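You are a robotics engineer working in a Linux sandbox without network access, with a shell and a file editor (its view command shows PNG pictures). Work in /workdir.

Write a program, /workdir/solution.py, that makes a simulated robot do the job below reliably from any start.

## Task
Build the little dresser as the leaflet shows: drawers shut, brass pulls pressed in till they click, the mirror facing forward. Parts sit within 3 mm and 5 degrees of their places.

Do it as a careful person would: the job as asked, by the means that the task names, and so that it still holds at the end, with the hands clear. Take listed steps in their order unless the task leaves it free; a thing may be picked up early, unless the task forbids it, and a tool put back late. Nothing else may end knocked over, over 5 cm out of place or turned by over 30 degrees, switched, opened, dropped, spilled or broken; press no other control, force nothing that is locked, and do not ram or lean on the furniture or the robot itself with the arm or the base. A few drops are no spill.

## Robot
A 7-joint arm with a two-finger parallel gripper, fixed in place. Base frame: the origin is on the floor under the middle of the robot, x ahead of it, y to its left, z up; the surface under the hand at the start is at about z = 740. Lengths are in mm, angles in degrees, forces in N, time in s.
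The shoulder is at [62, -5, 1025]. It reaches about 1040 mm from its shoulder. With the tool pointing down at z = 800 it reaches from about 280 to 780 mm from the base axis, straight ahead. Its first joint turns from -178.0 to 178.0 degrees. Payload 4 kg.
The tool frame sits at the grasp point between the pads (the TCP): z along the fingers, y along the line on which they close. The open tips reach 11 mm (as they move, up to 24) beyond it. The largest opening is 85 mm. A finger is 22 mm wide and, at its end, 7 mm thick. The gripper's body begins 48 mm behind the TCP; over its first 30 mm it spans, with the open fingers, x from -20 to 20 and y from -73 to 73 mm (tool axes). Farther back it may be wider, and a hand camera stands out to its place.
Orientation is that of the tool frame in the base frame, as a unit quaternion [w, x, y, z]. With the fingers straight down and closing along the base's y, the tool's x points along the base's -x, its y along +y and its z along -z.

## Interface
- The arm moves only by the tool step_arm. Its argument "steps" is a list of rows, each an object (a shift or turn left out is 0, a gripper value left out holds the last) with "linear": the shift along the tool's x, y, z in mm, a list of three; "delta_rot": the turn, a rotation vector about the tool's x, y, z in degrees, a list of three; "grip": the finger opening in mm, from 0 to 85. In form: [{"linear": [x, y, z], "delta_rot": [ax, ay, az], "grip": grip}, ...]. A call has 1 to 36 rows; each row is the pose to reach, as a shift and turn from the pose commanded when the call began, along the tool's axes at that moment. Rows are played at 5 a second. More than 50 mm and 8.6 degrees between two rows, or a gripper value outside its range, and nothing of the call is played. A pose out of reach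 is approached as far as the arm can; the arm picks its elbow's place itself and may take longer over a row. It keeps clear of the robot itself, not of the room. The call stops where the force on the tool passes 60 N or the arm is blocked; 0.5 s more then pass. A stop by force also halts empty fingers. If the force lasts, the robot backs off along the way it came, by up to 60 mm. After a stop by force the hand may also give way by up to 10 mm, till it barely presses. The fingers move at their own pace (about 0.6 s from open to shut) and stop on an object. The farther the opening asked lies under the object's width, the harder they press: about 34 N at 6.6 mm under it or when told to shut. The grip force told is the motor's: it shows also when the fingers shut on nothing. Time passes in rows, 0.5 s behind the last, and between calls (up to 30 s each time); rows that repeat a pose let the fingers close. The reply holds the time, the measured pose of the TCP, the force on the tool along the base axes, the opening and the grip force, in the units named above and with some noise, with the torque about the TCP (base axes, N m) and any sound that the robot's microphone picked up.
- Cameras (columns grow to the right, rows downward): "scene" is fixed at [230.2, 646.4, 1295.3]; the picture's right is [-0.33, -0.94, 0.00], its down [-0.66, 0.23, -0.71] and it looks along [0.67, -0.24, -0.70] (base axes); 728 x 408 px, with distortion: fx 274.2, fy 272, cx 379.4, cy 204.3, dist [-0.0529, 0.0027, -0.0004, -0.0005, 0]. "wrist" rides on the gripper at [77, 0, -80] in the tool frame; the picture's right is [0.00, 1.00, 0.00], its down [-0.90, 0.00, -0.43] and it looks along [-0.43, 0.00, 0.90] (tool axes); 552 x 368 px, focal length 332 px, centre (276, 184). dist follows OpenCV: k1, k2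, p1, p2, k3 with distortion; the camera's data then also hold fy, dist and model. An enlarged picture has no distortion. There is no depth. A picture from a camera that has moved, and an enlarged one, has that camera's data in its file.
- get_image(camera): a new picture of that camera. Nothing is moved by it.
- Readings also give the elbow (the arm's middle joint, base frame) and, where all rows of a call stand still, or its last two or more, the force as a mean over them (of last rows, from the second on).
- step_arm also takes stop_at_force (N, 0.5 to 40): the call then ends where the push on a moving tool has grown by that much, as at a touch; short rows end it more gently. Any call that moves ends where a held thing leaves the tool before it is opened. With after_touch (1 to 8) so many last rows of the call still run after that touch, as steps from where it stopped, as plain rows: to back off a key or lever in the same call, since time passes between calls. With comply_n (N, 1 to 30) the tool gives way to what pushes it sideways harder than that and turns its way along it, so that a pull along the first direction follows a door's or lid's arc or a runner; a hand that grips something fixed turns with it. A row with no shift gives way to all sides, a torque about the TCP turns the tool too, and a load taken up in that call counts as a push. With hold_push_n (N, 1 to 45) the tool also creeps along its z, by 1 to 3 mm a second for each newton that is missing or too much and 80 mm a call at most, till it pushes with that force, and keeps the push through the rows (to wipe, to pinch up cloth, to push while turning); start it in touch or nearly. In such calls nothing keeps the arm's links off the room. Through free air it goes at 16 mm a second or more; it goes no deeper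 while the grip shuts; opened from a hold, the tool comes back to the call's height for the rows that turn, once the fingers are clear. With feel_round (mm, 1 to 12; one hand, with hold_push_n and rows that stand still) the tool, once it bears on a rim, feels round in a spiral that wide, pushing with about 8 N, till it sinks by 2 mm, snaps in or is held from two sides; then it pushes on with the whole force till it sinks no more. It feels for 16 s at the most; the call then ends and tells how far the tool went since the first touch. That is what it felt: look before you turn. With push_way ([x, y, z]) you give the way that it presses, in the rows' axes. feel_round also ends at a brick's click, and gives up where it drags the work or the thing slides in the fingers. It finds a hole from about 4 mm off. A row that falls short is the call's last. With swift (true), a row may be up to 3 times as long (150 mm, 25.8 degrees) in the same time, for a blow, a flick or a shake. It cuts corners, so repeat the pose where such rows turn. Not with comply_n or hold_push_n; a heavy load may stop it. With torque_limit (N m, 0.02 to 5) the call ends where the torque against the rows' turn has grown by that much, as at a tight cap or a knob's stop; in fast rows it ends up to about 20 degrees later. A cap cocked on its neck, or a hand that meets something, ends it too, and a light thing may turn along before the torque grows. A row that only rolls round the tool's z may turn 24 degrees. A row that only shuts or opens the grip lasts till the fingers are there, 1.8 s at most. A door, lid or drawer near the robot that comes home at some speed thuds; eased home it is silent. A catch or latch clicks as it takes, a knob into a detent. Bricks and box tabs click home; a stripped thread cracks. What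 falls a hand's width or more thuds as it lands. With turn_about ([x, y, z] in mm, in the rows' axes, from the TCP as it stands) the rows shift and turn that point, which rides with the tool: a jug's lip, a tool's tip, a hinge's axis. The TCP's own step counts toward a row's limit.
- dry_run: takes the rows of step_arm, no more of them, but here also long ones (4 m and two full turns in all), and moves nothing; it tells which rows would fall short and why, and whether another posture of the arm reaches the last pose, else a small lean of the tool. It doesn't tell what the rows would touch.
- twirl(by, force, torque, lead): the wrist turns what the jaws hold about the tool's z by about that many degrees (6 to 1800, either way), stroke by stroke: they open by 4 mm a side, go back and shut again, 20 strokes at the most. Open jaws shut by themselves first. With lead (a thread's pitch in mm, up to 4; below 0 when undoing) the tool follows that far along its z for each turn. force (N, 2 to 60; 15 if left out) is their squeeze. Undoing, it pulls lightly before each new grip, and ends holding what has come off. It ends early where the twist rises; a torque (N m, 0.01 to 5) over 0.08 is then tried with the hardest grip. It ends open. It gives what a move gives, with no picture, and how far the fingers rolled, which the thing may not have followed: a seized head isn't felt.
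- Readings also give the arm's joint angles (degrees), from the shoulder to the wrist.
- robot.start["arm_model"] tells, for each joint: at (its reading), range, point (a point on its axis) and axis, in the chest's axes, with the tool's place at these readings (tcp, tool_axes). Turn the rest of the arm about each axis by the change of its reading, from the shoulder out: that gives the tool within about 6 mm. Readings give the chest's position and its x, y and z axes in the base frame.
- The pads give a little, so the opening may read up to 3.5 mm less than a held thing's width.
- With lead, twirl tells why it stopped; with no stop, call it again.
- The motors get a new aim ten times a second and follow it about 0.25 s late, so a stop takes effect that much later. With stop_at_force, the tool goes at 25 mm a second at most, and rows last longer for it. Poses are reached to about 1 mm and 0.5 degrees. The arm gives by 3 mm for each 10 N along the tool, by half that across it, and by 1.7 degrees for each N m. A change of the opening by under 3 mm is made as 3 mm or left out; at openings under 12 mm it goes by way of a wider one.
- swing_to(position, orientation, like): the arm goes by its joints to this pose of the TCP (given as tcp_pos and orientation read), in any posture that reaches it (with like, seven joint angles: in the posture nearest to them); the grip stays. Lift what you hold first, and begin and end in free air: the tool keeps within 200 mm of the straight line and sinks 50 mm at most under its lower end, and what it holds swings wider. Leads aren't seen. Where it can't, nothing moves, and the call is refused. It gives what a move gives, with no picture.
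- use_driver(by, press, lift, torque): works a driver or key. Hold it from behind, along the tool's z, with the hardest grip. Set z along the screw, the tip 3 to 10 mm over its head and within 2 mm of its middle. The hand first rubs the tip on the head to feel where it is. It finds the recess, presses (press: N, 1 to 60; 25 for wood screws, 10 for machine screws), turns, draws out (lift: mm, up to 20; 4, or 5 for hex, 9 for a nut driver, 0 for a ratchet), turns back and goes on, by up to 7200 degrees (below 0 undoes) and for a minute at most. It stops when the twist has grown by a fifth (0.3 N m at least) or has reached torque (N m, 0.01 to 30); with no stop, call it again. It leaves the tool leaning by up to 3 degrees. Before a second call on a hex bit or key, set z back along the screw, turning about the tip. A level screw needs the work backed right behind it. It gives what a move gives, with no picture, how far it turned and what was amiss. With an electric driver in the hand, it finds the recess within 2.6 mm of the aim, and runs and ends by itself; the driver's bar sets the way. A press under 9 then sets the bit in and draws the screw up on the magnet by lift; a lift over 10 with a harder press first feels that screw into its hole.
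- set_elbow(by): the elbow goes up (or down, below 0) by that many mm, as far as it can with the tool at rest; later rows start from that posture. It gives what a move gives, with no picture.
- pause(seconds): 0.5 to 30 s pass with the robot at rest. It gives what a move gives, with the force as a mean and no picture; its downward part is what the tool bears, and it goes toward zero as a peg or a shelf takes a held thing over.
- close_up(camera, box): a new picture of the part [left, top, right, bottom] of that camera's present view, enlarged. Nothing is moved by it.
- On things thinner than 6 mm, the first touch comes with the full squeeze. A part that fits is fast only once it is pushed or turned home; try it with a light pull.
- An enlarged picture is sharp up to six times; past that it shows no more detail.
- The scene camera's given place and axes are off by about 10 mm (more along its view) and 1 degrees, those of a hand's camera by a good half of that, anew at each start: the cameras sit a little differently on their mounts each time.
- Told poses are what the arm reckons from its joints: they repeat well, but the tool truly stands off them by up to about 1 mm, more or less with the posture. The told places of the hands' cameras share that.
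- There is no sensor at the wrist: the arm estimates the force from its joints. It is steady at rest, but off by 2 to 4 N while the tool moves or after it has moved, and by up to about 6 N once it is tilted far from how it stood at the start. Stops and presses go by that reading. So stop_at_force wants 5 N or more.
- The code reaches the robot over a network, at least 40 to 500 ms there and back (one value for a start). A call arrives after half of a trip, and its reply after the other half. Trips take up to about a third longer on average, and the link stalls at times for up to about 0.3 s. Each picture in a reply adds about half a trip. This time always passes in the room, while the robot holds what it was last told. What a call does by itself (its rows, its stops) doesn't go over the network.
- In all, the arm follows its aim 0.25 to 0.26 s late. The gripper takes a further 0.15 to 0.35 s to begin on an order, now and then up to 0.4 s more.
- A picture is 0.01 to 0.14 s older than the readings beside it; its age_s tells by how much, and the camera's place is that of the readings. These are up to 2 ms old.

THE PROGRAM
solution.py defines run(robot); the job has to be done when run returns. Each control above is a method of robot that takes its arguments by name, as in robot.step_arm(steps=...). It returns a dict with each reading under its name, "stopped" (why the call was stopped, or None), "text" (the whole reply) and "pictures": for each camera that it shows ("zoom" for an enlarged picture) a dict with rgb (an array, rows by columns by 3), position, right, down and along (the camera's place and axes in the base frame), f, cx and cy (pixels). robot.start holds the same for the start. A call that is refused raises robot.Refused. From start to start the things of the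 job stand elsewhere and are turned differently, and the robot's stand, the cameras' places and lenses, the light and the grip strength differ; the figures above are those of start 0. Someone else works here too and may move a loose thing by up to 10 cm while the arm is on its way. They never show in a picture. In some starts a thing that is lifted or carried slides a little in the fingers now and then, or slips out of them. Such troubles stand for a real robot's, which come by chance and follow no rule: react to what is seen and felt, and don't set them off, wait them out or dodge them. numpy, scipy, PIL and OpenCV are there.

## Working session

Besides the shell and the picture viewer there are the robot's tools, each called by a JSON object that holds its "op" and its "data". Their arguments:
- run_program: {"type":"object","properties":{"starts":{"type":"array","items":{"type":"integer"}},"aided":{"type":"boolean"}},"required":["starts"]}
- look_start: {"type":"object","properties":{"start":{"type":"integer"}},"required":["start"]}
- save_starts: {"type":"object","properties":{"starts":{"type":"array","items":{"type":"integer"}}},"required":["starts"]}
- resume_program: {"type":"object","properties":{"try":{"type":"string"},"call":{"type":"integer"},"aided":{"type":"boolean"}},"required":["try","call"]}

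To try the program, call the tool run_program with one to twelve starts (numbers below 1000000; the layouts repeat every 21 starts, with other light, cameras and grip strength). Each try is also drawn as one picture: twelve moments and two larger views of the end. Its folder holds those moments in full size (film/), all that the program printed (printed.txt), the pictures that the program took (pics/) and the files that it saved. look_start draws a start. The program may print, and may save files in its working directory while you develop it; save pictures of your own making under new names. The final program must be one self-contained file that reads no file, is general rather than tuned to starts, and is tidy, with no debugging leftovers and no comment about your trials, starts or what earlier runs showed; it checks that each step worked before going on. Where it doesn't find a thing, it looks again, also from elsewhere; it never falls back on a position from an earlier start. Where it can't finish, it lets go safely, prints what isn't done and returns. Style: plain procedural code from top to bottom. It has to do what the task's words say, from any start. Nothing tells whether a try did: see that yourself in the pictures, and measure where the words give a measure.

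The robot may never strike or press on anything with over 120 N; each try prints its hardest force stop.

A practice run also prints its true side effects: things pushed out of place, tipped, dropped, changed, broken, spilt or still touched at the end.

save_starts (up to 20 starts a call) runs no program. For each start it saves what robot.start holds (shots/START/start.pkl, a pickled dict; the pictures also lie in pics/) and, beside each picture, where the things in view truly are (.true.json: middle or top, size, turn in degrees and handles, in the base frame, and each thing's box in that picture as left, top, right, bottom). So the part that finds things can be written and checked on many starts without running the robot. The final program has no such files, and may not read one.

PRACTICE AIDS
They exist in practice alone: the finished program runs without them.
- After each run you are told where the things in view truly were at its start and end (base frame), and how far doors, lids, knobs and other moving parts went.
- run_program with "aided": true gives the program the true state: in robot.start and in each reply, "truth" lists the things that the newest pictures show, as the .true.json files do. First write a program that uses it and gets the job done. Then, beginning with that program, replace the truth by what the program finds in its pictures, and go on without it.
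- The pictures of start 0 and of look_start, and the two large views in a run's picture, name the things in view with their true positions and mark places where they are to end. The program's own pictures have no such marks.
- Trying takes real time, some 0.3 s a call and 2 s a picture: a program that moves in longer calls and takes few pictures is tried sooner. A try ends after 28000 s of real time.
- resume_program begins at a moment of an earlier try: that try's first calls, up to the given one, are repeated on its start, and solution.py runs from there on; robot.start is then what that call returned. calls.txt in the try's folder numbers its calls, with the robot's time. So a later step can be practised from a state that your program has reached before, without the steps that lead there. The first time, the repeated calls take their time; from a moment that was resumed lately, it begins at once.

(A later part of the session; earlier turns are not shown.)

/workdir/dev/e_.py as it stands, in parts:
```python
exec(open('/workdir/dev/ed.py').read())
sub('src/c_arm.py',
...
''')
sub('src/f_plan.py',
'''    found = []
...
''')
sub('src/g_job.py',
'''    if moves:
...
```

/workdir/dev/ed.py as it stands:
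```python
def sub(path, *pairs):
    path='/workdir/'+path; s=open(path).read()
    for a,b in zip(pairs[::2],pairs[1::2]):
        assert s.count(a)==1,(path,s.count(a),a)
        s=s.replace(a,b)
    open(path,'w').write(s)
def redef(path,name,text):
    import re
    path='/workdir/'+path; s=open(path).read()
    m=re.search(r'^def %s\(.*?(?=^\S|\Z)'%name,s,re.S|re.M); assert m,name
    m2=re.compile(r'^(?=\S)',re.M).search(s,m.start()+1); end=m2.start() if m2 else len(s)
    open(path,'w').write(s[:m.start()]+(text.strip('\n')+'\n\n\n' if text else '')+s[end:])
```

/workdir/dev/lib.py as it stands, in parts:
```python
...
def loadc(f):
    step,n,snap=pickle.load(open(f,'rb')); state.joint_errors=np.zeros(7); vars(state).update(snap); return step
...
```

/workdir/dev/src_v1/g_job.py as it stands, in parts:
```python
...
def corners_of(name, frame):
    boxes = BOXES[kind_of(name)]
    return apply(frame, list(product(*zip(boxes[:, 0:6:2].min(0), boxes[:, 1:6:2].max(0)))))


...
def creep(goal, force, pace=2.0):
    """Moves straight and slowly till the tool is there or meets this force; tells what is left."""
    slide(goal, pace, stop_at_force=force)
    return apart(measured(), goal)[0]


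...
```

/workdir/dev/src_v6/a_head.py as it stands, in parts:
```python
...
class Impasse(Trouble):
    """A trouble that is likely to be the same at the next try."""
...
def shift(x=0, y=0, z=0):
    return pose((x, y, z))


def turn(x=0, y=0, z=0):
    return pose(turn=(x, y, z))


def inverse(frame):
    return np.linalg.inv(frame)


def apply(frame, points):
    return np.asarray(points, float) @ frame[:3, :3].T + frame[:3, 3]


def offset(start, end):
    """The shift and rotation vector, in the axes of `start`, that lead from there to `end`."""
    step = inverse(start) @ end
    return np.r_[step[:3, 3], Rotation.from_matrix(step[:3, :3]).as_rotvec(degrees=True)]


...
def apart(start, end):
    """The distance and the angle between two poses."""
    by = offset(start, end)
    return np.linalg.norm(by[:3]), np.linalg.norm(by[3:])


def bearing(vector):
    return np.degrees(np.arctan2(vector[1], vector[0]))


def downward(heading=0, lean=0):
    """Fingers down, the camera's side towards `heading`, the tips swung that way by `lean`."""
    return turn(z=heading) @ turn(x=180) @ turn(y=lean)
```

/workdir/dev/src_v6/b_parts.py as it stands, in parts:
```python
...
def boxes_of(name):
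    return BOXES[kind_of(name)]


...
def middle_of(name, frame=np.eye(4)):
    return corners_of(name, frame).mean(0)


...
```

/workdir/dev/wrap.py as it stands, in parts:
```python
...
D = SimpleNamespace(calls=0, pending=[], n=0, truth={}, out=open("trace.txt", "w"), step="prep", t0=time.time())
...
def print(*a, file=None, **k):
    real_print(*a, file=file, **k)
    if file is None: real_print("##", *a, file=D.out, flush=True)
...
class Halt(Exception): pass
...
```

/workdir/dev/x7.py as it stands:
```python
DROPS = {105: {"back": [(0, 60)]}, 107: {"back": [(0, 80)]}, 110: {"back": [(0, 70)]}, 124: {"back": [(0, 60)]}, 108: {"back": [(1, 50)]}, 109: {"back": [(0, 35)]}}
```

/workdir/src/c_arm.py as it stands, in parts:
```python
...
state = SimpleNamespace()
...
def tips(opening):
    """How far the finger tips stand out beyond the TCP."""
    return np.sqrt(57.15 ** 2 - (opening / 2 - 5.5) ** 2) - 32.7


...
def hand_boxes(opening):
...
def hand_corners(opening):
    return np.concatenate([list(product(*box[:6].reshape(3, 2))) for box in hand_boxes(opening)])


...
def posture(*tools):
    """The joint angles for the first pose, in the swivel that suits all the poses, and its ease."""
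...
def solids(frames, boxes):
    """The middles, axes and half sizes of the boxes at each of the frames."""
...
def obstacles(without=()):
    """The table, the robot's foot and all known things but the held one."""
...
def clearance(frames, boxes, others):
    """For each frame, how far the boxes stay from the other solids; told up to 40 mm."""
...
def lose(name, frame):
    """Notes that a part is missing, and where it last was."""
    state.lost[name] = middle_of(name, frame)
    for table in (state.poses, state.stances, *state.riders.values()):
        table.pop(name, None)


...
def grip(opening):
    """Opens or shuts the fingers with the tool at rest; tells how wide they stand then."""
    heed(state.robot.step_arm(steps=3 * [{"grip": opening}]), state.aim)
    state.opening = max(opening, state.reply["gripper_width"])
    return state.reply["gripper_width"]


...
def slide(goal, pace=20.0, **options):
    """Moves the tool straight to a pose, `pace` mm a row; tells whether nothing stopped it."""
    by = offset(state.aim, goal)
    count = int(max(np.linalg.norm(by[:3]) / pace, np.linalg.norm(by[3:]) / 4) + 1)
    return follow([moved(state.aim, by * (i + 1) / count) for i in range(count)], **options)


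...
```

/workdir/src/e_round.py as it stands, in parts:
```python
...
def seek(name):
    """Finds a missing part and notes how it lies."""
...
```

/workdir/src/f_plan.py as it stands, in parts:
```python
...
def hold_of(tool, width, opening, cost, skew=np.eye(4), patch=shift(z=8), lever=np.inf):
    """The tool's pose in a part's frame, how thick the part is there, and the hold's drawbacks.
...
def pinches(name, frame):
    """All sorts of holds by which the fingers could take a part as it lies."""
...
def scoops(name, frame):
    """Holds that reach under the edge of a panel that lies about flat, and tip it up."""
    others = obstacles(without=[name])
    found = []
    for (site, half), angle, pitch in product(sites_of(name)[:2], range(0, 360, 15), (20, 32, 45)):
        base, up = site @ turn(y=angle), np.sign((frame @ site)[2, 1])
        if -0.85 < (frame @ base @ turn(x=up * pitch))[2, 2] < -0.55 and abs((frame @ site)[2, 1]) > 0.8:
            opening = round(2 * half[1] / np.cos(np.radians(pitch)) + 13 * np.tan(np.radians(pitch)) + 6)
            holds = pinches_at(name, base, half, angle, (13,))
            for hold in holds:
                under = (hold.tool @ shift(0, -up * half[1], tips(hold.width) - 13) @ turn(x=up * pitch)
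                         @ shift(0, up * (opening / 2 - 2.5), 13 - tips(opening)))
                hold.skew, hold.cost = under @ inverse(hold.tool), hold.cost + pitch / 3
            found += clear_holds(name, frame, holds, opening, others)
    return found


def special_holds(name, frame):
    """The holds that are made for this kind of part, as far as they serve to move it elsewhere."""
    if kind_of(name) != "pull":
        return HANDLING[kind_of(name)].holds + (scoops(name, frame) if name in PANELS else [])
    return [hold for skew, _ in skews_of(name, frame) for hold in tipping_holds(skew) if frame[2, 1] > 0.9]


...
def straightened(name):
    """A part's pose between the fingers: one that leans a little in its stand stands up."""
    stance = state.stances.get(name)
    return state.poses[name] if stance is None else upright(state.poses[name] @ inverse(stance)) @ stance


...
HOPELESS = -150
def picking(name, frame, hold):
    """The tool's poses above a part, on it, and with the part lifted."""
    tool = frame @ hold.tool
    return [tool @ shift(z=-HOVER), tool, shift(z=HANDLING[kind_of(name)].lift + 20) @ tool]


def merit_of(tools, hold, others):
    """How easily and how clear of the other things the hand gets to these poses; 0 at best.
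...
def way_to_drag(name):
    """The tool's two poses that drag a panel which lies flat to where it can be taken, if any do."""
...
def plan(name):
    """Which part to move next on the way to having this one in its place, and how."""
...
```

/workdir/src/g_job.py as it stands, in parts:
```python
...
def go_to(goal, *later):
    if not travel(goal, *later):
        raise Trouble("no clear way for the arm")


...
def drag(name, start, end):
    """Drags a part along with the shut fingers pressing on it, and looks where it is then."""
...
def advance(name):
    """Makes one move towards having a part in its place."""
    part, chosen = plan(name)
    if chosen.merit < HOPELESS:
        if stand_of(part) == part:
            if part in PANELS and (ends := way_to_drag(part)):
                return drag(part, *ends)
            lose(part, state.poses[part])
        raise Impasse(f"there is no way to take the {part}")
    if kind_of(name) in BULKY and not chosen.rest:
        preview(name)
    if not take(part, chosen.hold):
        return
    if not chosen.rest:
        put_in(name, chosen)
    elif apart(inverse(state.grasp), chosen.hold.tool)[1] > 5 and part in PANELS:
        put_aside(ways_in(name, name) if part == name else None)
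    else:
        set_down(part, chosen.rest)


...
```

```bash
cd /workdir; export OMP_NUM_THREADS=1; cat > /tmp/p109.py <<'EOF'
exec(open('/workdir/dev/lib.py').read())
loadc('/workdir/runs/034_start109/c_0107_advance.pkl')
name='back'; frame=state.poses[name]; print(frame.round(2)); print(state.poses['mirror'].round(2))
others=obstacles(without=[name])
H=pinches(name,frame); S=special_holds(name,frame)
print(len(H),len(S))
for one in H:
    tools=picking(name,frame@one.skew,one)
    m=merit_of(tools,one,others); print(offset(np.eye(4),one.tool).round(), 'z',tools[1][:3,2].round(2),'cost',round(one.cost),'ease',round(posture(*tools)[1]),'merit',round(m),'lever',round(one.lever), 'skew', apart(np.eye(4),one.skew)[1].round())
EOF
python3 /tmp/p109.py | head -90
```

```text
[[ -0.94   0.25  -0.23 158.73]
 [ -0.34  -0.7    0.63 684.57]
 [  0.     0.67   0.74 759.55]
 [  0.     0.     0.     1.  ]]
[[  0.94  -0.34   0.   145.85]
 [  0.34   0.94   0.   756.83]
 [ -0.    -0.     1.   746.3 ]
 [  0.     0.     0.     1.  ]]
144 170
[-100.    0.  118.    0.  112.    0.] z [-0.79 -0.55 -0.28] cost 6 ease -105 merit -305 lever 87 skew 0.0
[-96.   0. 132.   0. 112.   0.] z [-0.79 -0.55 -0.28] cost 8 ease -106 merit -306 lever 72 skew 0.0
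[-104.    0.  120.    0.  112.    0.] z [-0.79 -0.55 -0.28] cost 8 ease -106 merit -306 lever 75 skew 0.0
[-32.   0. 137.   0. 112.   0.] z [-0.79 -0.55 -0.28] cost 9 ease -94 merit -294 lever 57 skew 0.0
[-99.   0.  50.   0. 120.   0.] z [-0.7  -0.61 -0.37] cost 6 ease -98 merit -298 lever 87 skew 0.0
[ -7.   0. 137.   0. 120.   0.] z [-0.7  -0.61 -0.37] cost 7 ease -93 merit -293 lever 66 skew 0.0
[-103.    0.   52.    0.  120.    0.] z [-0.7  -0.61 -0.37] cost 8 ease -99 merit -299 lever 66 skew 0.0
[-39.   0. 138.   0. 120.   0.] z [-0.7  -0.61 -0.37] cost 8 ease -99 merit -299 lever 60 skew 0.0
[-97.   0.  57.   0. 128.   0.] z [-0.6  -0.66 -0.46] cost 5 ease -99 merit -299 lever 94 skew 0.0
[-101.    0.   60.    0.  128.    0.] z [-0.6  -0.66 -0.46] cost 7 ease -100 merit -300 lever 72 skew 0.0
[-94.   0. 136.   0. 128.   0.] z [-0.6  -0.66 -0.46] cost 8 ease -111 merit -311 lever 75 skew 0.0
[-48.   0. 141.   0. 128.   0.] z [-0.6  -0.66 -0.46] cost 8 ease -103 merit -303 lever 63 skew 0.0
[-30.   0. 141.   0. 136.   0.] z [-0.49 -0.69 -0.53] cost 7 ease -101 merit -301 lever 60 skew 0.0
[-90.   0. 132.   0. 136.   0.] z [-0.49 -0.69 -0.53] cost 7 ease -110 merit -310 lever 94 skew 0.0
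[-100.    0.   48.    0.  136.    0.] z [-0.49 -0.69 -0.53] cost 8 ease -97 merit -297 lever 66 skew 0.0
[-101.    0.  120.    0.  136.    0.] z [-0.49 -0.69 -0.53] cost 8 ease -109 merit -309 lever 66 skew 0.0
[ 50.   0. 133.   0. 144.   0.] z [-0.37 -0.71 -0.6 ] cost 5 ease -88 merit -288 lever 94 skew 0.0
[ 48.   0. 137.   0. 144.   0.] z [-0.37 -0.71 -0.6 ] cost 7 ease -89 merit -289 lever 75 skew 0.0
[-94.   0. 135.   0. 144.   0.] z [-0.37 -0.71 -0.6 ] cost 7 ease -110 merit -310 lever 82 skew 0.0
[  3.   0. 142.   0. 144.   0.] z [-0.37 -0.71 -0.6 ] cost 7 ease -96 merit -296 lever 60 skew 0.0
[ 57.   0. 128.   0. 152.   0.] z [-0.24 -0.72 -0.66] cost 4 ease -86 merit -286 lever 109 skew 0.0
[ 55.   0. 133.   0. 152.   0.] z [-0.24 -0.72 -0.66] cost 5 ease -87 merit -287 lever 98 skew 0.0
[ 52.   0. 138.   0. 152.   0.] z [-0.24 -0.72 -0.66] cost 7 ease -88 merit -288 lever 80 skew 0.0
[ -6.   0. 142.   0. 152.   0.] z [-0.24 -0.72 -0.66] cost 8 ease -96 merit -296 lever 60 skew 0.0
[ 61.   0. 126.   0. 160.   0.] z [-0.11 -0.71 -0.7 ] cost 4 ease -83 merit -283 lever 113 skew 0.0
[ 76.   0. 130.   0. 160.   0.] z [-0.11 -0.71 -0.7 ] cost 5 ease -82 merit -282 lever 106 skew 0.0
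[ 57.   0. 137.   0. 160.   0.] z [-0.11 -0.71 -0.7 ] cost 6 ease -86 merit -286 lever 89 skew 0.0
[-13.   0. 143.   0. 160.   0.] z [-0.11 -0.71 -0.7 ] cost 7 ease -94 merit -294 lever 72 skew 0.0
[ 64.   0. 126.   0. 168.   0.] z [ 0.03 -0.69 -0.73] cost 4 ease -80 merit -280 lever 116 skew 0.0
[ 79.   0. 129.   0. 168.   0.] z [ 0.03 -0.69 -0.73] cost 5 ease -79 merit -279 lever 109 skew 0.0
[ 62.   0. 137.   0. 168.   0.] z [ 0.03 -0.69 -0.73] cost 6 ease -82 merit -282 lever 92 skew 0.0
[ -2.   0. 141.   0. 168.   0.] z [ 0.03 -0.69 -0.73] cost 6 ease -88 merit -288 lever 75 skew 0.0
[ 67.   0. 127.   0. 176.   0.] z [ 0.16 -0.65 -0.74] cost 4 ease -75 merit -275 lever 113 skew 0.0
[ 67.   0. 133.   0. 176.   0.] z [ 0.16 -0.65 -0.74] cost 5 ease -77 merit -277 lever 98 skew 0.0
[ -6.   0. 140.   0. 176.   0.] z [ 0.16 -0.65 -0.74] cost 6 ease -83 merit -283 lever 75 skew 0.0
[ 23.   0. 140.   0. 176.   0.] z [ 0.16 -0.65 -0.74] cost 6 ease -81 merit -281 lever 77 skew 0.0
[  76.    0.  128.   -0. -176.   -0.] z [ 0.29 -0.6  -0.74] cost 4 ease -70 merit -270 lever 116 skew 0.0
[  62.    0.  134.   -0. -176.   -0.] z [ 0.29 -0.6  -0.74] cost 5 ease -71 merit -271 lever 98 skew 0.0
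[  -8.    0.  140.   -0. -176.   -0.] z [ 0.29 -0.6  -0.74] cost 5 ease -76 merit -276 lever 77 skew 0.0
[ -22.    0.  141.   -0. -176.   -0.] z [ 0.29 -0.6  -0.74] cost 6 ease -77 merit -277 lever 77 skew 0.0
[  76.    0.  129.   -0. -168.   -0.] z [ 0.42 -0.55 -0.73] cost 4 ease -64 merit -264 lever 115 skew 0.0
[  17.    0.  141.   -0. -168.   -0.] z [ 0.42 -0.55 -0.73] cost 6 ease -67 merit -267 lever 80 skew 0.0
[  90.    0.  126.   -0. -168.   -0.] z [ 0.42 -0.55 -0.73] cost 6 ease -63 merit -263 lever 92 skew 0.0
[  78.    0.  140.   -0. -168.   -0.] z [ 0.42 -0.55 -0.73] cost 7 ease -66 merit -266 lever 85 skew 0.0
[  74.    0.  131.   -0. -160.   -0.] z [ 0.53 -0.48 -0.7 ] cost 4 ease -57 merit -257 lever 111 skew 0.0
[  76.    0.  137.   -0. -160.   -0.] z [ 0.53 -0.48 -0.7 ] cost 6 ease -58 merit -258 lever 94 skew 0.0
[  91.    0.  132.   -0. -160.   -0.] z [ 0.53 -0.48 -0.7 ] cost 6 ease -57 merit -257 lever 82 skew 0.0
[  12.    0.  142.   -0. -160.   -0.] z [ 0.53 -0.48 -0.7 ] cost 7 ease -59 merit -259 lever 69 skew 0.0
[  72.    0.  131.   -0. -152.   -0.] z [ 0.64 -0.4  -0.66] cost 4 ease -52 merit -252 lever 106 skew 0.0
[  91.    0.  132.   -0. -152.   -0.] z [ 0.64 -0.4  -0.66] cost 6 ease -54 merit -254 lever 89 skew 0.0
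[  96.    0.  107.   -0. -152.   -0.] z [ 0.64 -0.4  -0.66] cost 7 ease -50 merit -250 lever 85 skew 0.0
[  57.    0.  137.   -0. -152.   -0.] z [ 0.64 -0.4  -0.66] cost 7 ease -51 merit -251 lever 80 skew 0.0
[  86.    0.  128.   -0. -144.   -0.] z [ 0.74 -0.31 -0.6 ] cost 5 ease -53 merit -253 lever 109 skew 0.0
[  96.    0.   60.   -0. -144.   -0.] z [ 0.74 -0.31 -0.6 ] cost 6 ease -44 merit -244 lever 92 skew 0.0
[  96.    0.   87.   -0. -144.   -0.] z [ 0.74 -0.31 -0.6 ] cost 6 ease -48 merit -248 lever 89 skew 0.0
[  97.    0.  116.   -0. -144.   -0.] z [ 0.74 -0.31 -0.6 ] cost 7 ease -52 merit -252 lever 82 skew 0.0
[  92.    0.   92.   -0. -136.   -0.] z [ 0.82 -0.22 -0.54] cost 4 ease -49 merit -249 lever 106 skew 0.0
[  95.    0.   71.   -0. -136.   -0.] z [ 0.82 -0.22 -0.54] cost 5 ease -46 merit -246 lever 98 skew 0.0
[  95.    0.  117.   -0. -136.   -0.] z [ 0.82 -0.22 -0.54] cost 5 ease -52 merit -252 lever 100 skew 0.0
[  97.    0.   96.   -0. -136.   -0.] z [ 0.82 -0.22 -0.54] cost 6 ease -50 merit -250 lever 87 skew 0.0
[  93.    0.   59.   -0. -128.   -0.] z [ 0.88 -0.12 -0.46] cost 4 ease -45 merit -245 lever 108 skew 0.0
[  95.    0.  100.   -0. -128.   -0.] z [ 0.88 -0.12 -0.46] cost 5 ease -50 merit -250 lever 102 skew 0.0
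[  84.    0.  131.   -0. -128.   -0.] z [ 0.88 -0.12 -0.46] cost 5 ease -52 merit -252 lever 100 skew 0.0
[  99.    0.   44.   -0. -128.   -0.] z [ 0.88 -0.12 -0.46] cost 6 ease -44 merit -244 lever 89 skew 0.0
[  94.    0.   69.   -0. -120.   -0.] z [ 0.93 -0.02 -0.37] cost 4 ease -46 merit -246 lever 108 skew 0.0
[  93.    0.  102.   -0. -120.   -0.] z [ 0.93 -0.02 -0.37] cost 4 ease -49 merit -249 lever 109 skew 0.0
[  93.    0.   85.   -0. -120.   -0.] z [ 0.93 -0.02 -0.37] cost 5 ease -48 merit -248 lever 108 skew 0.0
[ 100.    0.   55.   -0. -120.   -0.] z [ 0.93 -0.02 -0.37] cost 6 ease -46 merit -246 lever 92 skew 0.0
[  91.    0.   58.   -0. -112.   -0.] z [ 0.96  0.08 -0.28] cost 4 ease -44 merit -244 lever 118 skew 0.0
[  91.    0.  102.   -0. -112.   -0.] z [ 0.96  0.08 -0.28] cost 4 ease -48 merit -248 lever 111 skew 0.0
[  97.    0.   75.   -0. -112.   -0.] z [ 0.96  0.08 -0.28] cost 5 ease -47 merit -247 lever 98 skew 0.0
[  97.    0.   45.   -0. -112.   -0.] z [ 0.96  0.08 -0.28] cost 5 ease -44 merit -244 lever 98 skew 0.0
[  90.   -0.   69. -149.    0.  101.] z [ 0.96  0.08 -0.28] cost 4 ease -45 merit -245 lever 118 skew 0.0
[  95.   -0.   71. -149.    0.  101.] z [ 0.96  0.08 -0.28] cost 5 ease -46 merit -246 lever 104 skew 0.0
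[  95.   -0.  101. -149.    0.  101.] z [ 0.96  0.08 -0.28] cost 5 ease -49 merit -249 lever 104 skew 0.0
[  95.   -0.  117. -149.    0.  101.] z [ 0.96  0.08 -0.28] cost 5 ease -50 merit -250 lever 102 skew 0.0
[  92.   -0.   81. -156.    0.   90.] z [ 0.93 -0.02 -0.37] cost 4 ease -47 merit -247 lever 113 skew 0.0
[  91.   -0.   98. -156.    0.   90.] z [ 0.93 -0.02 -0.37] cost 4 ease -49 merit -249 lever 111 skew 0.0
[  93.   -0.   47. -156.    0.   90.] z [ 0.93 -0.02 -0.37] cost 5 ease -44 merit -244 lever 108 skew 0.0
[  97.   -0.  101. -156.    0.   90.] z [ 0.93 -0.02 -0.37] cost 5 ease -50 merit -250 lever 98 skew 0.0
[  92.   -0.   54. -162.    0.   79.] z [ 0.88 -0.12 -0.46] cost 4 ease -44 merit -244 lever 109 skew 0.0
```

```bash
cd /workdir; export OMP_NUM_THREADS=1; cp -r src dev/src_v7; cat > /tmp/e2.py <<'EOF'
exec(open('dev/ed.py').read())
sub('src/f_plan.py','''        if -0.85 < (frame @ base @ turn(x=up * pitch))[2, 2] < -0.55 and abs((frame @ site)[2, 1]) > 0.8:''','''        if (frame @ base @ turn(x=up * pitch))[2, 2] < -0.55 and abs((frame @ site)[2, 1]) > 0.35:''',
'''"""Holds that reach under the edge of a panel that lies about flat, and tip it up."""''','''"""Holds that reach under the edge of a panel that lies or leans, and tip it up."""''')
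EOF
python3 /tmp/e2.py; cat > /tmp/p109.py <<'EOF'
exec(open('/workdir/dev/lib.py').read())
for f in sys.argv[1:]:
    n=loadc(f); t=time.time()
    part,p=plan(n)
    print(f[-40:],part,round(p.merit), *((offset(np.eye(4),p.hold.tool).round(), 'skew',apart(np.eye(4),p.hold.skew)[1].round(),'z',(straightened(part)@p.hold.skew@p.hold.tool)[:3,2].round(2),'open',p.hold.opening, p.rest and (p.rest.stand,p.rest.frame[:3,3].round())) if p.merit>-900 else ()),round(time.time()-t,1))
EOF
python3 /tmp/p109.py runs/034_start109/c_0107_advance.pkl runs/034_start109/c_0200_advance.pkl runs/034_start10[578]/c_0[01]*_advance.pkl runs/034_start110/c_0[01]*_advance.pkl
```

```text
runs/034_start109/c_0107_advance.pkl back -31 [  86.   -0.  139. -178.    0.   23.] skew 45.0 z [ 0.15  0.13 -0.98] open 27 ('rack', array([167., 697., 746.])) 3.2
runs/034_start109/c_0200_advance.pkl back -30 [  84.    0.  139.   -0. -165.   -0.] skew 45.0 z [ 0.14  0.14 -0.98] open 27 ('rack', array([168., 697., 746.])) 3.2
runs/034_start105/c_0000_advance.pkl right side -1 [   0.    4.  128. -125.  125.    5.] skew 0.0 z [ 0.09 -0.01 -1.  ] open 26 None 0.4
runs/034_start105/c_0027_advance.pkl left side -1 [  -0.   -6.  128. -125.  125.    5.] skew 0.0 z [ 0.09 -0.01 -1.  ] open 26 None 0.5
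runs/034_start105/c_0052_advance.pkl back -6 [-50.   0. 120.   0. 165.   0.] skew 0.0 z [ 0.26 -0.04 -0.97] open 34 None 0.8
runs/034_start105/c_0102_advance.pkl back -272 [-20.   0. 120.   0. 140.   0.] skew 0.0 z [ 0.52 -0.85 -0.01] open 34 None 1.5
runs/034_start105/c_0144_advance.pkl back -44 [-52.   0. -13.  23.  -0. 178.] skew 45.0 z [-0.09  0.71 -0.7 ] open 27 ('rack', array([601., 523., 873.])) 1.8
runs/034_start105/c_0182_advance.pkl back -6 [ 50.   0. 120. 178.  -0. -23.] skew 0.0 z [ 0.26 -0.04 -0.97] open 34 None 0.9
runs/034_start107/c_0000_advance.pkl right side -1 [   0.    4.  128. -125.  125.    5.] skew 0.0 z [ 0.07  0.06 -1.  ] open 26 None 0.4
runs/034_start107/c_0027_advance.pkl left side -2 [  -0.   -6.  128. -122.  122.   11.] skew 0.0 z [ 0.13  0.11 -0.98] open 26 None 0.5
runs/034_start107/c_0055_advance.pkl back -4 [-40.   0. 120.   0. 170.   0.] skew 0.0 z [ 0.13  0.11 -0.98] open 34 None 0.8
runs/034_start107/c_0106_advance.pkl back -95 [ 103.   -0.   17. -156.    0.   90.] skew 45.0 z [ 0.21  0.67 -0.71] open 27 ('rack', array([254., 785., 835.])) 3.8
runs/034_start107/c_0141_advance.pkl back -19 [-13.   0.  -4.  62.  -0. 169.] skew 0.0 z [ 0.58  0.5  -0.64] open 20.00000000000002 ('rack', array([206., 744., 872.])) 2.4
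runs/034_start107/c_0176_advance.pkl back -4 [ 40.   0. 120. 179.  -0. -16.] skew 0.0 z [ 0.13  0.11 -0.98] open 34 None 0.7
runs/034_start108/c_0000_advance.pkl right side -1 [   0.    4.  128. -125.  125.    5.] skew 0.0 z [ 0.06  0.06 -1.  ] open 26 None 0.5
runs/034_start108/c_0026_advance.pkl left side -1 [  -0.   -6.  128. -125.  125.    5.] skew 0.0 z [ 0.06  0.06 -1.  ] open 26 None 0.5
runs/034_start108/c_0054_advance.pkl back -4 [-40.   0. 120.   0. 170.   0.] skew 0.0 z [ 0.12  0.12 -0.98] open 34 None 0.8
runs/034_start108/c_0103_advance.pkl back -38 [-53.   0. 139.   0. 165.   0.] skew 45.0 z [-0.59  0.39 -0.71] open 27 ('rack', array([172., 740., 744.])) 2.1
runs/034_start108/c_0139_advance.pkl back -4 [-40.   0. 120.   0. 170.   0.] skew 0.0 z [ 0.13  0.12 -0.98] open 34 None 0.8
runs/034_start110/c_0000_advance.pkl right side -1 [  0.   4. 128. 125. 125.  -5.] skew 0.0 z [-0.09  0.01 -1.  ] open 26 None 0.6
runs/034_start110/c_0025_advance.pkl left side -1 [  0.   4. 128. 125. 125.  -5.] skew 0.0 z [-0.09  0.01 -1.  ] open 26 None 0.5
runs/034_start110/c_0052_advance.pkl back -2 [ 30.   0. 120. 180.   0.   0.] skew 0.0 z [-0. -0. -1.] open 34 None 0.8
runs/034_start110/c_0101_advance.pkl back -228 [ 50.   0. 120. 177.  -0. -31.] skew 0.0 z [ 0.26 -0.97  0.  ] open 34 None 1.5
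runs/034_start110/c_0136_advance.pkl back -36 [-36.   0. -12.  23.  -0. 178.] skew 45.0 z [-0.12  0.7  -0.7 ] open 27 ('rack', array([571., 275., 872.])) 1.7
runs/034_start110/c_0169_advance.pkl back -2 [ 30.   0. 120. 180.   0.   0.] skew 0.0 z [-0.  0. -1.] open 34 None 0.8
```

```bash
cd /workdir; python3 dev/mk.py prep=124,109 extra=dev/x7.py stop="drawer 1" noov
```

```text
2791 lines
```

{"op": "run_program", "data": {"starts": [109,124], "aided": true}}

```text
start 109: the program ran to its end; ended at 1590 s after 535 calls; force stops 0; side effects: none; picture: runs/035_start109/film.png
truly, at the start (base frame, mm): dresser plinth middle [285.0, 329.0, 751.0], turned -86.0 degrees; left dresser side middle [192.0, 634.0, 821.0], turned -70.0 degrees; right dresser side middle [211.0, 580.0, 821.0], turned -70.0 degrees; back panel middle [166.0, 701.0, 810.0], turned 20.0 degrees; little drawer middle [435.0, 136.0, 760.0], turned -46.0 degrees; little drawer middle [559.0, 236.0, 760.0], turned -49.0 degrees; little drawer middle [670.0, 36.0, 760.0], turned -120.0 degrees; dresser top middle [31.0, 490.0, 758.0], turned 137.0 degrees; mirror post middle [719.0, 242.0, 793.0], turned -40.0 degrees; mirror post middle [757.0, 211.0, 793.0], turned -40.0 degrees; framed mirror middle [146.0, 757.0, 796.0], turned 20.0 degrees; brass pull middle [560.0, 452.0, 755.0], turned -74.0 degrees; brass pull middle [571.0, 413.0, 755.0], turned -74.0 degrees; brass pull middle [582.0, 375.0, 755.0], turned -74.0 degrees; knob holder middle [571.0, 413.0, 746.0], turned -74.0 degrees; post holder middle [738.0, 227.0, 748.0], turned -40.0 degrees
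truly, at the end (base frame, mm): dresser plinth middle [285.0, 329.0, 751.0], turned -86.0 degrees; left dresser side middle [286.0, 242.0, 822.0], turned 94.0 degrees; right dresser side middle [275.0, 415.0, 822.0], turned 94.0 degrees; back panel middle [190.0, 644.0, 763.0], turned 20.0 degrees; little drawer middle [435.0, 136.0, 760.0], turned -46.0 degrees; little drawer middle [559.0, 236.0, 760.0], turned -49.0 degrees; little drawer middle [670.0, 36.0, 760.0], turned -120.0 degrees; dresser top middle [31.0, 490.0, 758.0], turned 137.0 degrees; mirror post middle [719.0, 242.0, 793.0], turned -40.0 degrees; mirror post middle [757.0, 211.0, 793.0], turned -40.0 degrees; framed mirror middle [146.0, 757.0, 796.0], turned 20.0 degrees; brass pull middle [560.0, 452.0, 755.0], turned -74.0 degrees; brass pull middle [571.0, 413.0, 755.0], turned -74.0 degrees; brass pull middle [582.0, 375.0, 755.0], turned -74.0 degrees; panel rack middle [178.0, 667.0, 750.0], turned -70.0 degrees
At the back: the back slipped out of the fingers.
At the back: the back cannot be dragged along.
At the back: there is no way to take the back.
At the back: the back cannot be dragged along.
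At the back: the back cannot be dragged along.
Stopped, since the back could not be put in. Not put in: back, drawer 1, drawer 2, drawer 3, top, pull 1, pull 2, pull 3, post 1, post 2, mirror.
calls 535 real 2458 s

start 124: the program ran to its end; ended at 402 s after 137 calls; force stops 0; side effects: none; picture: runs/035_start124/film.png
truly, at the start (base frame, mm): dresser plinth middle [341.0, 372.0, 751.0], turned -70.0 degrees; left dresser side middle [219.0, 659.0, 821.0], turned -33.0 degrees; right dresser side middle [267.0, 628.0, 821.0], turned -33.0 degrees; back panel middle [158.0, 696.0, 810.0], turned 57.0 degrees; little drawer middle [429.0, 125.0, 760.0], turned -45.0 degrees; little drawer middle [545.0, 233.0, 760.0], turned -51.0 degrees; little drawer middle [576.0, 9.0, 760.0], turned -132.0 degrees; dresser top middle [47.0, 510.0, 758.0], turned -42.0 degrees; mirror post middle [727.0, 254.0, 793.0], turned -42.0 degrees; mirror post middle [764.0, 221.0, 793.0], turned -42.0 degrees; framed mirror middle [107.0, 729.0, 796.0], turned 57.0 degrees; brass pull middle [544.0, 391.0, 755.0], turned -46.0 degrees; brass pull middle [572.0, 362.0, 755.0], turned -46.0 degrees; brass pull middle [600.0, 334.0, 755.0], turned -46.0 degrees; panel rack middle [188.0, 677.0, 750.0], turned -33.0 degrees
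truly, at the end (base frame, mm): dresser plinth middle [341.0, 372.0, 751.0], turned -70.0 degrees; left dresser side middle [367.0, 289.0, 822.0], turned 110.0 degrees; right dresser side middle [308.0, 452.0, 822.0], turned 110.0 degrees; back panel middle [291.0, 353.0, 825.0], turned -70.0 degrees; little drawer middle [429.0, 125.0, 760.0], turned -45.0 degrees; little drawer middle [545.0, 233.0, 760.0], turned -51.0 degrees; little drawer middle [576.0, 9.0, 760.0], turned -132.0 degrees; dresser top middle [47.0, 510.0, 758.0], turned -42.0 degrees; mirror post middle [727.0, 254.0, 793.0], turned -42.0 degrees; mirror post middle [764.0, 221.0, 793.0], turned -42.0 degrees; framed mirror middle [107.0, 729.0, 796.0], turned 57.0 degrees; brass pull middle [544.0, 391.0, 755.0], turned -46.0 degrees; brass pull middle [572.0, 362.0, 755.0], turned -46.0 degrees; brass pull middle [600.0, 334.0, 755.0], turned -46.0 degrees; knob holder middle [572.0, 362.0, 746.0], turned -46.0 degrees; panel rack middle [188.0, 677.0, 750.0], turned -33.0 degrees
At the back: the back slipped out of the fingers.
calls 137 real 695 s
```

```bash
cd /workdir; grep -E "^(--|##|==)| drag " runs/035_start109/trace.txt | grep -v "drag g\|swing_to" | cut -c1-150 | tail -n +6 | head -70; grep -E "^(--|##|==)| drag " runs/035_start124/trace.txt | cut -c1-150 | tail -n +6 | head -30
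```

```text
== back from call 54, real 249 s
-- plan #54 back -3 w6 tool [-30.   0. 120.   0. 175.   0.]  1s
-- inject (0, 35)
## At the back: the back slipped out of the fingers.
-- recover #68 lost ['back'] held None
-- locate #85 back views 3 at [182. 623. 762.] up [-0.01  1.    0.01] share 0.62 e 0.2 -1.3 0.2 -0.1 7s
-- locate #105 back views 4 at [182. 623. 762.] up [-0.01  1.    0.01] share 0.64 e 0.1 -0.5 -0.2 -0.2 11s
-- plan #114 back -233 w6 tool [-30.   0. 120.   0. 145.   0.]  2s
!#119 drag [-0. -0. 44.] at [182.0, 623.6, 789.6] F [-1 -1  4] w 0.0  
!#120 drag [-0.  -0.   2.5] at [182.0, 623.6, 789.6] F [-2 -2  7] w 0.0  
!#121 drag [ 8.6 44.2  0. ] at [222.3, 625.7, 789.6] F [-7  0  8] w 0.0  
 #122 drag [ -0.   0. -40.] at [227.0, 623.0, 823.9] F [ 0  1 -1] w 0.0  
-- locate #137 back views 3 at [197. 622. 762.] up [-0.01 -1.    0.01] share 0.56 e -0.1 1.0 -1.9 -0.3 7s
-- locate #157 back views 4 at [196. 624. 763.] up [-0.   -1.    0.01] share 0.64 e 0.2 -0.2 -0.3 -0.3 10s
-- plan #157 back -281 w6 tool [ 20.   0. 120. 169.   0.  62.]  1s
!#164 drag [ 0.  0. 44.] at [196.3, 624.0, 789.8] F [1 0 1] w 0.0 stopped in row 32: touch 
!#165 drag [ 0.  -0.   2.5] at [196.3, 624.1, 789.7] F [ 0 -1  5] w 0.0  
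!#166 drag [-43.9   9.8   0.1] at [240.3, 624.9, 789.8] F [-4  1  6] w 0.0  
 #167 drag [ -0.1   0.1 -40. ] at [241.1, 623.9, 826.9] F [ 0  1 -1] w 0.0  
-- locate #182 back views 3 at [197. 622. 764.] up [ 0.   -1.   -0.04] share 0.57 e 0.4 -1.2 2.9 -0.3 7s
-- locate #202 back views 4 at [196. 624. 763.] up [0.   1.   0.01] share 0.62 e -0.0 -0.2 -1.2 -0.3 11s
## At the back: the back cannot be dragged along.
-- recover #202 lost [] held None
-- plan #212 back -282 w6 tool [ -20.    0.  120.   -0. -140.   -0.]  2s
!#217 drag [ 0.  0. 44.] at [196.7, 623.6, 790.0] F [0 1 0] w 0.0 stopped in row 31: touch 
!#218 drag [-0.   0.   2.5] at [196.6, 623.6, 789.9] F [ 0 -1  4] w 0.0  
!#219 drag [-20.9  66.8  -0.2] at [137.4, 659.0, 789.7] F [ 3 -1  4] w 0.0  
 #220 drag [  0.2  -0.1 -40. ] at [135.6, 658.9, 827.2] F [ 0  0 -1] w 0.0  
-- locate #236 back views 3 at [182. 635. 761.] up [-0.01  1.    0.01] share 0.67 e 0.1 -1.7 0.5 -0.1 7s
-- locate #255 back views 4 at [182. 636. 763.] up [0.   1.   0.01] share 0.67 e -0.2 -0.1 -0.2 0.1 10s
-- plan #255 back -283 w6 tool [ -30.    0.  120.   -0. -140.   -0.]  1s
 #262 drag [ 0.  0. 44.] at [182.1, 636.3, 789.7] F [-2 -1  4] w 0.0  
!#263 drag [0.  0.  2.5] at [182.1, 636.3, 789.7] F [-2 -2  6] w 0.0  
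!#264 drag [ 68.7 -13.2   0. ] at [248.9, 637.6, 789.7] F [-4  1  6] w 0.0  
 #265 drag [ -0.  -0. -40.] at [252.1, 635.8, 824.1] F [ 0  1 -2] w 0.0  
-- locate #281 back views 3 at [193. 636. 761.] up [ 0.01  1.   -0.01] share 0.65 e 0.4 -1.6 0.1 0.1 7s
-- locate #301 back views 4 at [193. 636. 762.] up [0. 1. 0.] share 0.69 e 0.4 -0.6 0.3 0.2 12s
-- plan #301 back -281 w6 tool [ -30.    0.  120.   -0. -140.   -0.]  2s
!#308 drag [ 0. -0. 44.] at [192.7, 636.6, 789.6] F [0 0 5] w 0.0  
!#309 drag [ 0.  -0.   2.5] at [192.7, 636.6, 789.6] F [-1 -1  7] w 0.0  
!#310 drag [ 21.9 -66.5   0. ] at [136.0, 671.4, 789.7] F [ 3 -1  6] w 0.0  
 #311 drag [  0.   0. -40.] at [132.4, 670.9, 823.1] F [-1  2 -1] w 0.0  
-- locate #327 back views 3 at [183. 642. 762.] up [-0.    1.   -0.03] share 0.55 e 0.3 -0.6 -0.5 -0.2 7s
-- locate #346 back views 4 at [183. 643. 764.] up [-0.01  1.    0.01] share 0.63 e -0.4 0.7 0.1 -0.1 11s
-- plan #346 back -241 w6 tool [-20.   0. 120.   0. 140.   0.]  2s
!#353 drag [-0. -0. 44.] at [182.6, 643.3, 789.7] F [-1  0  4] w 0.0  
!#354 drag [-0.  -0.   2.5] at [182.6, 643.3, 789.7] F [-2 -2  7] w 0.0  
!#355 drag [44.2 -8.4  0. ] at [223.8, 644.5, 789.7] F [-6  1  6] w 0.0  
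 #356 drag [ -0.  -0. -40.] at [227.7, 642.7, 824.9] F [0 1 0] w 0.0  
-- locate #372 back views 3 at [191. 642. 762.] up [-0. -1.  0.] share 0.69 e -0.3 1.0 1.8 -0.3 8s
-- locate #391 back views 4 at [191. 642. 762.] up [-0.   -1.   -0.08] share 0.62 e -0.4 1.3 2.2 -0.1 11s
-- plan #391 back -285 w6 tool [ 40.   0. 120. 169.   0.  62.]  2s
## At the back: there is no way to take the back.
-- recover #391 lost ['back'] held None
-- locate #408 back views 3 at [192. 643. 762.] up [ 0.02  1.   -0.01] share 0.65 e -1.0 -0.8 -1.9 0.2 7s
-- locate #427 back views 4 at [190. 643. 763.] up [-0.    1.   -0.02] share 0.63 e 0.2 -0.3 0.7 -0.2 11s
-- plan #436 back -286 w6 tool [ -30.    0.  120.   -0. -140.   -0.]  2s
 #441 drag [-11.4   0.   42.5] at [189.2, 637.5, 791.8] F [0 0 3] w 0.0  
!#442 drag [-0.6  0.   2.4] at [189.2, 637.5, 791.7] F [ 0 -2  6] w 0.0  
 #443 drag [-30.7  94.8  -8.2] at [275.7, 586.9, 785.8] F [ 0  0 -1] w 0.0  
 #444 drag [ 10.4   0.  -38.6] at [275.6, 587.3, 826.4] F [ 0  0 -2] w 0.0  
-- locate #459 back views 3 at [191. 642. 763.] up [ 0.    1.   -0.01] share 0.71 e -0.1 0.1 -2.0 -0.1 7s
-- locate #478 back views 4 at [191. 643. 763.] up [-0.   -1.    0.01] share 0.65 e 0.3 0.1 -0.7 -0.1 11s
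## At the back: the back cannot be dragged along.
-- recover #478 lost [] held None
-- plan #488 back -288 w6 tool [ 50.   0. 120. 169.   0.  62.]  2s
 #493 drag [-11.4  -0.   42.5] at [189.3, 637.8, 791.8] F [0 0 3] w 0.0  
!#494 drag [-0.6 -0.   2.4] at [189.3, 637.8, 791.7] F [ 0 -2  7] w 0.0  
!#495 drag [13.4 68.6  3.6] at [255.1, 639.1, 791.7] F [-4 -1  6] w 0.0  
 #496 drag [ 10.4  -0.  -38.6] at [259.2, 637.1, 826.6] F [ 0  0 -2] w 0.0  
-- plan #55 back -2 w6 tool [-30.   0. 120.   0. 180.   0.]  1s
-- inject (0, 60)
## At the back: the back slipped out of the fingers.
-- recover #68 lost ['back'] held None
-- locate #85 back views 3 at [153. 666. 822.] up [0. 0. 1.] share 0.63 e 0.3 -0.1 -1.1 -0.5 7s
-- locate #99 back views 3 at [154. 667. 821.] up [-0. -0. -1.] share 0.55 e 0.8 0.4 1.7 -0.4 7s
-- plan #106 back -2 w6 tool [ 30.   0. 120. 180.   0.   0.]  1s
## calls 137 real 695 s
```

```bash
cd /workdir; export OMP_NUM_THREADS=1; grep -n "def downward" -A6 src/a_head.py; grep -n "def seek" -A45 src/*.py | head -120; cat > /tmp/e3.py <<'EOF'
exec(open('dev/ed.py').read())
redef('src/f_plan.py','way_to_drag','''def pushers(name, way, others):
    """The tool's poses in which the open fingers' tips stand just behind the edge of a flat panel."""
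    corners = corners_of(name, state.poses[name])
    middle = corners.mean(0)
    for heading, lean in product((0, 180), (0, 15, -15, 30, -30)):
        tool = downward(bearing(way) + heading, lean)
        ends = apply(tool, [(x, 0, tips(50)) for x in (-11, 11)])
        spot = middle + way * (((corners - middle) @ way).min() - (ends @ way).max() - 8)
        tool = shift(*spot[:2], corners[:, 2].min() - ends[:, 2].min() + 0.5) @ tool
        gap = clearance([tool, shift(*40 * way) @ tool], hand_boxes(50), others).min()
        if gap > -1.8:
            yield shift(z=max(1.2 - gap, 0)) @ tool


def way_to_push(name):
    """The tool's two poses that push a panel which lies flat to where it can be taken, if any do."""
    frame, others = state.poses[name], obstacles(without=[name])
    edge = bearing(frame[:3, 2])
    best, best_merit = None, HOPELESS
    for far, square, aslant in product((25, 45, 70, 100), range(0, 360, 90), (0, -20, 20)):
        way, by = apply(turn(z=edge + square), (1, 0, 0)), apply(turn(z=edge + square + aslant), (far, 0, 0))
        there = shift(*by) @ frame
        path = [shift(*share * by + (0, 0, 2)) @ frame for share in np.linspace(0.2, 1, 5)]
        ring = [shift(*middle_of(name, there)) @ turn(z=around) @ shift(x=25) for around in range(0, 360, 45)]
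        if (best_merit > -25 or clearance(path, boxes_of(name), others).min() < 0.5
                or clearance(ring, np.zeros((1, 6)), others).max() > 9):
            continue
        merit = max((merit_of(picking(name, there @ hold.skew, hold), hold, others) - hold.cost
                     for hold in scoops(name, there)), default=-999) - abs(aslant) / 5
        for start in pushers(name, way, others) if merit > best_merit else ():
            tools = [shift(z=40) @ start, start, shift(*by + 8 * way) @ start]
            total = merit + merit_of(tools, hold_of(start, 50, 50, 0), others) - 30 * (1 + start[2, 2]) + 8
            if total > best_merit:
                best, best_merit = tools[1:], total
    return best
''')
redef('src/g_job.py','drag','''def push_along(name, start, end):
    """Pushes a part that lies flat along by its edge, and looks where it is then."""
    before = state.poses[name]
    grip(50)
    go_to(shift(z=40) @ start, start, end)
    if creep(start, 6, pace=2) > 1:
        slide(shift(z=1) @ state.aim)
    creep(end @ inverse(start) @ state.aim, 8, pace=4)
    slide(shift(z=40) @ state.aim)
    lose(name, end @ inverse(start) @ before)
    seek(name)
    if np.linalg.norm(middle_of(name, state.poses[name]) - middle_of(name, before)) < 12:
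        raise Impasse(f"the {name} cannot be pushed along")
''')
sub('src/g_job.py','''(ends := way_to_drag(part)):
                return drag(part, *ends)''','''(ends := way_to_push(part)):
                return push_along(part, *ends)''')
EOF
python3 /tmp/e3.py; cat > /tmp/ppush.py <<'EOF'
exec(open('/workdir/dev/lib.py').read())
for f in sys.argv[1:]:
    n=loadc(f); t=time.time(); n='back'
    e=way_to_push(n)
    print(f[-40:], middle_of(n,state.poses[n]).round(), 'none' if e is None else (e[0][:3,3].round(1),(e[1]-e[0])[:3,3].round(), e[0][:3,2].round(2), 'low', (hand_corners(50)@e[0][2,:3]+e[0][2,3]).min().round(1), 'gap',clearance(e[0],hand_boxes(50),solids(state.poses[n],boxes_of(n))).round(1)),round(time.time()-t,1))
EOF
python3 /tmp/ppush.py runs/034_start105/c_0102_advance.pkl runs/034_start110/c_0101_advance.pkl runs/034_start124/c_0{113,155}_advance.pkl runs/035_start109/c_0{114,157,255,346,391}_advance.pkl runs/029_start108/c_0247_advance.pkl  runs/029_start105/c_0297_advance.pkl runs/029_start110/c_0226_advance.pkl
```

```text
72:def downward(heading=0, lean=0):
73-    """Fingers down, the camera's side towards `heading`, the tips swung that way by `lean`."""
74-    return turn(z=heading) @ turn(x=180) @ turn(y=lean)
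75-
76-
src/e_round.py:139:def seek(name):
src/e_round.py-140-    """Finds a missing part and notes how it lies."""
src/e_round.py-141-    frame = next((frame for frame in (track_down(name, spot) for spot in likely_spots(name))
src/e_round.py-142-                  if frame is not None), None)
src/e_round.py-143-    state.unseen = 0
src/e_round.py-144-    if frame is None:
src/e_round.py-145-        raise Impasse(f"the {name} is not to be found")
src/e_round.py-146-    del state.lost[name]
src/e_round.py-147-    note(name, tidied(name, bedded(name, frame) if name in PANELS else frame))
src/e_round.py-148-    if kind_of(name) == "pull" and state.poses[name][2, 2] > 0.9999:
src/e_round.py-149-        state.stances[name] = np.eye(4)
src/e_round.py-150-
src/e_round.py-151-
src/e_round.py-152-def reconcile(views, plinth):
src/e_round.py-153-    """Fits the plinth in each view and solves for the arm's errors, twice over.
src/e_round.py-154-
src/e_round.py-155-    Gives the plinth's pose, and by how many pixels the views still disagree.
src/e_round.py-156-    """
src/e_round.py-157-    wide, narrow = ((9, 9, 9, 0.8, 0.8, 1.5), (5, 5, 5, 0.8, 0.8, 1)), ((2, 2, 2, 0.5, 0.5, 0.5),)
src/e_round.py-158-    for spreads in (wide + narrow, narrow):
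src/e_round.py-159-        sightings = []
src/e_round.py-160-        for view in views:
src/e_round.py-161-            frame = plinth
src/e_round.py-162-            for spread in spreads:
src/e_round.py-163-                frame, share, matches = fit("plinth", frame, [corrected(view)], spread)
src/e_round.py-164-            if share > 0.5:
src/e_round.py-165-                sightings.append((frame, matches[0]))
src/e_round.py-166-        if len(sightings) < max(4, len(views) - 2):
src/e_round.py-167-            return plinth, np.inf
src/e_round.py-168-        plinth, miss = solve_errors(sightings, resting("plinth", plinth))
src/e_round.py-169-    return plinth, miss
src/e_round.py-170-
src/e_round.py-171-
src/e_round.py-172-def calibrate():
src/e_round.py-173-    """Finds the errors of the camera's mount and of the joints, from views all round the plinth."""
src/e_round.py-174-    for tolerance in (0.6, 0.9, 1.2):
src/e_round.py-175-        plinth = resting("plinth", state.poses["plinth"])
src/e_round.py-176-        outward = bearing(plinth[:3, 3] - state.shoulder)
src/e_round.py-177-        views = views_from([viewpoint(
src/e_round.py-178-            apply(shift(*plinth[:3, 3]) @ turn(z=outward), (x, y, 0)), outward + heading, slant, distance)
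src/e_round.py-179-            for heading, slant, distance, x, y in (
src/e_round.py-180-                (130, 0, 320, 0, 0), (90, -25, 350, 0, -50), (45, 0, 290, -50, 40),
src/e_round.py-181-                (0, 15, 310, 50, -60), (0, -25, 400, 0, 70), (-45, -25, 350, -60, -40),
src/e_round.py-182-                (-90, 5, 300, 60, 30), (-130, -15, 330, 0, 0), (-60, -20, 200, -30, -50),
src/e_round.py-183-                (0, -20, 190, 50, 40), (60, -20, 200, -40, 50))])
src/e_round.py-184-        plinth, miss = reconcile(views, plinth)
runs/034_start105/c_0102_advance.pkl [561. 441. 763.] (array([572.7, 516.7, 783.9]), array([ -5., -33.,   0.]), array([ 0.04,  0.26, -0.97]), 'low', np.float64(760.8), 'gap', array([6.1])) 3.1
runs/034_start110/c_0101_advance.pkl [572. 191. 762.] (array([579.9, 273.1, 781.6]), array([ -5., -53.,   0.]), array([-0.,  0., -1.]), 'low', np.float64(760.6), 'gap', array([8.])) 8.9
runs/034_start124/c_0113_advance.pkl [225. 653. 763.] (array([155.1, 696.9, 781.8]), array([ 45., -28.,   0.]), array([-0., -0., -1.]), 'low', np.float64(760.8), 'gap', array([8.])) 5.9
runs/034_start124/c_0155_advance.pkl [230. 646. 763.] (array([161.6, 691.3, 782.2]), array([ 44., -29.,   0.]), array([-0., -0., -1.]), 'low', np.float64(761.2), 'gap', array([8.])) 15.0
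runs/035_start109/c_0114_advance.pkl [182. 623. 763.] (array([ 80.6, 584.7, 782.2]), array([50., 19.,  0.]), array([ 0., -0., -1.]), 'low', np.float64(761.2), 'gap', array([8.])) 7.1
runs/035_start109/c_0157_advance.pkl [196. 624. 763.] (array([ 94.8, 585.6, 782.6]), array([50., 19.,  0.]), array([ 0., -0., -1.]), 'low', np.float64(761.6), 'gap', array([8.])) 9.7
runs/035_start109/c_0255_advance.pkl [182. 636. 764.] (array([ 82.5, 593.3, 782.5]), array([72., 31.,  0.]), array([ 0., -0., -1.]), 'low', np.float64(761.5), 'gap', array([8.])) 14.7
runs/035_start109/c_0346_advance.pkl [183. 643. 764.] (array([ 86.1, 607.8, 784.4]), array([73., 27.,  0.]), array([-0.24, -0.09, -0.97]), 'low', np.float64(761.2), 'gap', array([6.2])) 14.4
runs/035_start109/c_0391_advance.pkl [191. 642. 762.] none 0.0
runs/029_start108/c_0247_advance.pkl [160. 644. 760.] (array([215.9, 583.4, 779.8]), array([-36.,  39.,   0.]), array([-0., -0., -1.]), 'low', np.float64(758.7), 'gap', array([8.])) 5.9
runs/029_start105/c_0297_advance.pkl [557. 442. 762.] (array([567.6, 518.2, 784.2]), array([ -8., -52.,   0.]), array([ 0.04,  0.26, -0.97]), 'low', np.float64(761.1), 'gap', array([6.5])) 14.6
runs/029_start110/c_0226_advance.pkl [574. 197. 762.] (array([682.1, 196.5, 781.5]), array([-78.,   1.,   0.]), array([-0., -0., -1.]), 'low', np.float64(760.5), 'gap', array([8.])) 12.6
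```

```bash
cd /workdir; cat > dev/x8.py <<'EOF'
DROPS = {105: {"back": [(0, 60)]}, 107: {"back": [(0, 80)]}, 110: {"back": [(0, 70)]}, 124: {"back": [(0, 60)]}, 108: {"back": [(1, 50)]}, 109: {"back": [(0, 35)]}}
real_advance = advance
def advance(name):
    if D.calls > 200: raise Halt()
    return real_advance(name)
EOF
python3 dev/mk.py prep=105,110,109 extra=dev/x8.py stop="drawer 1" noov; awk 'length>110' src/*.py; uptime; nproc
```

```text
2804 lines
 10:38:32 up 19:41,  0 users,  load average: 0.71, 0.39, 0.23
2
```

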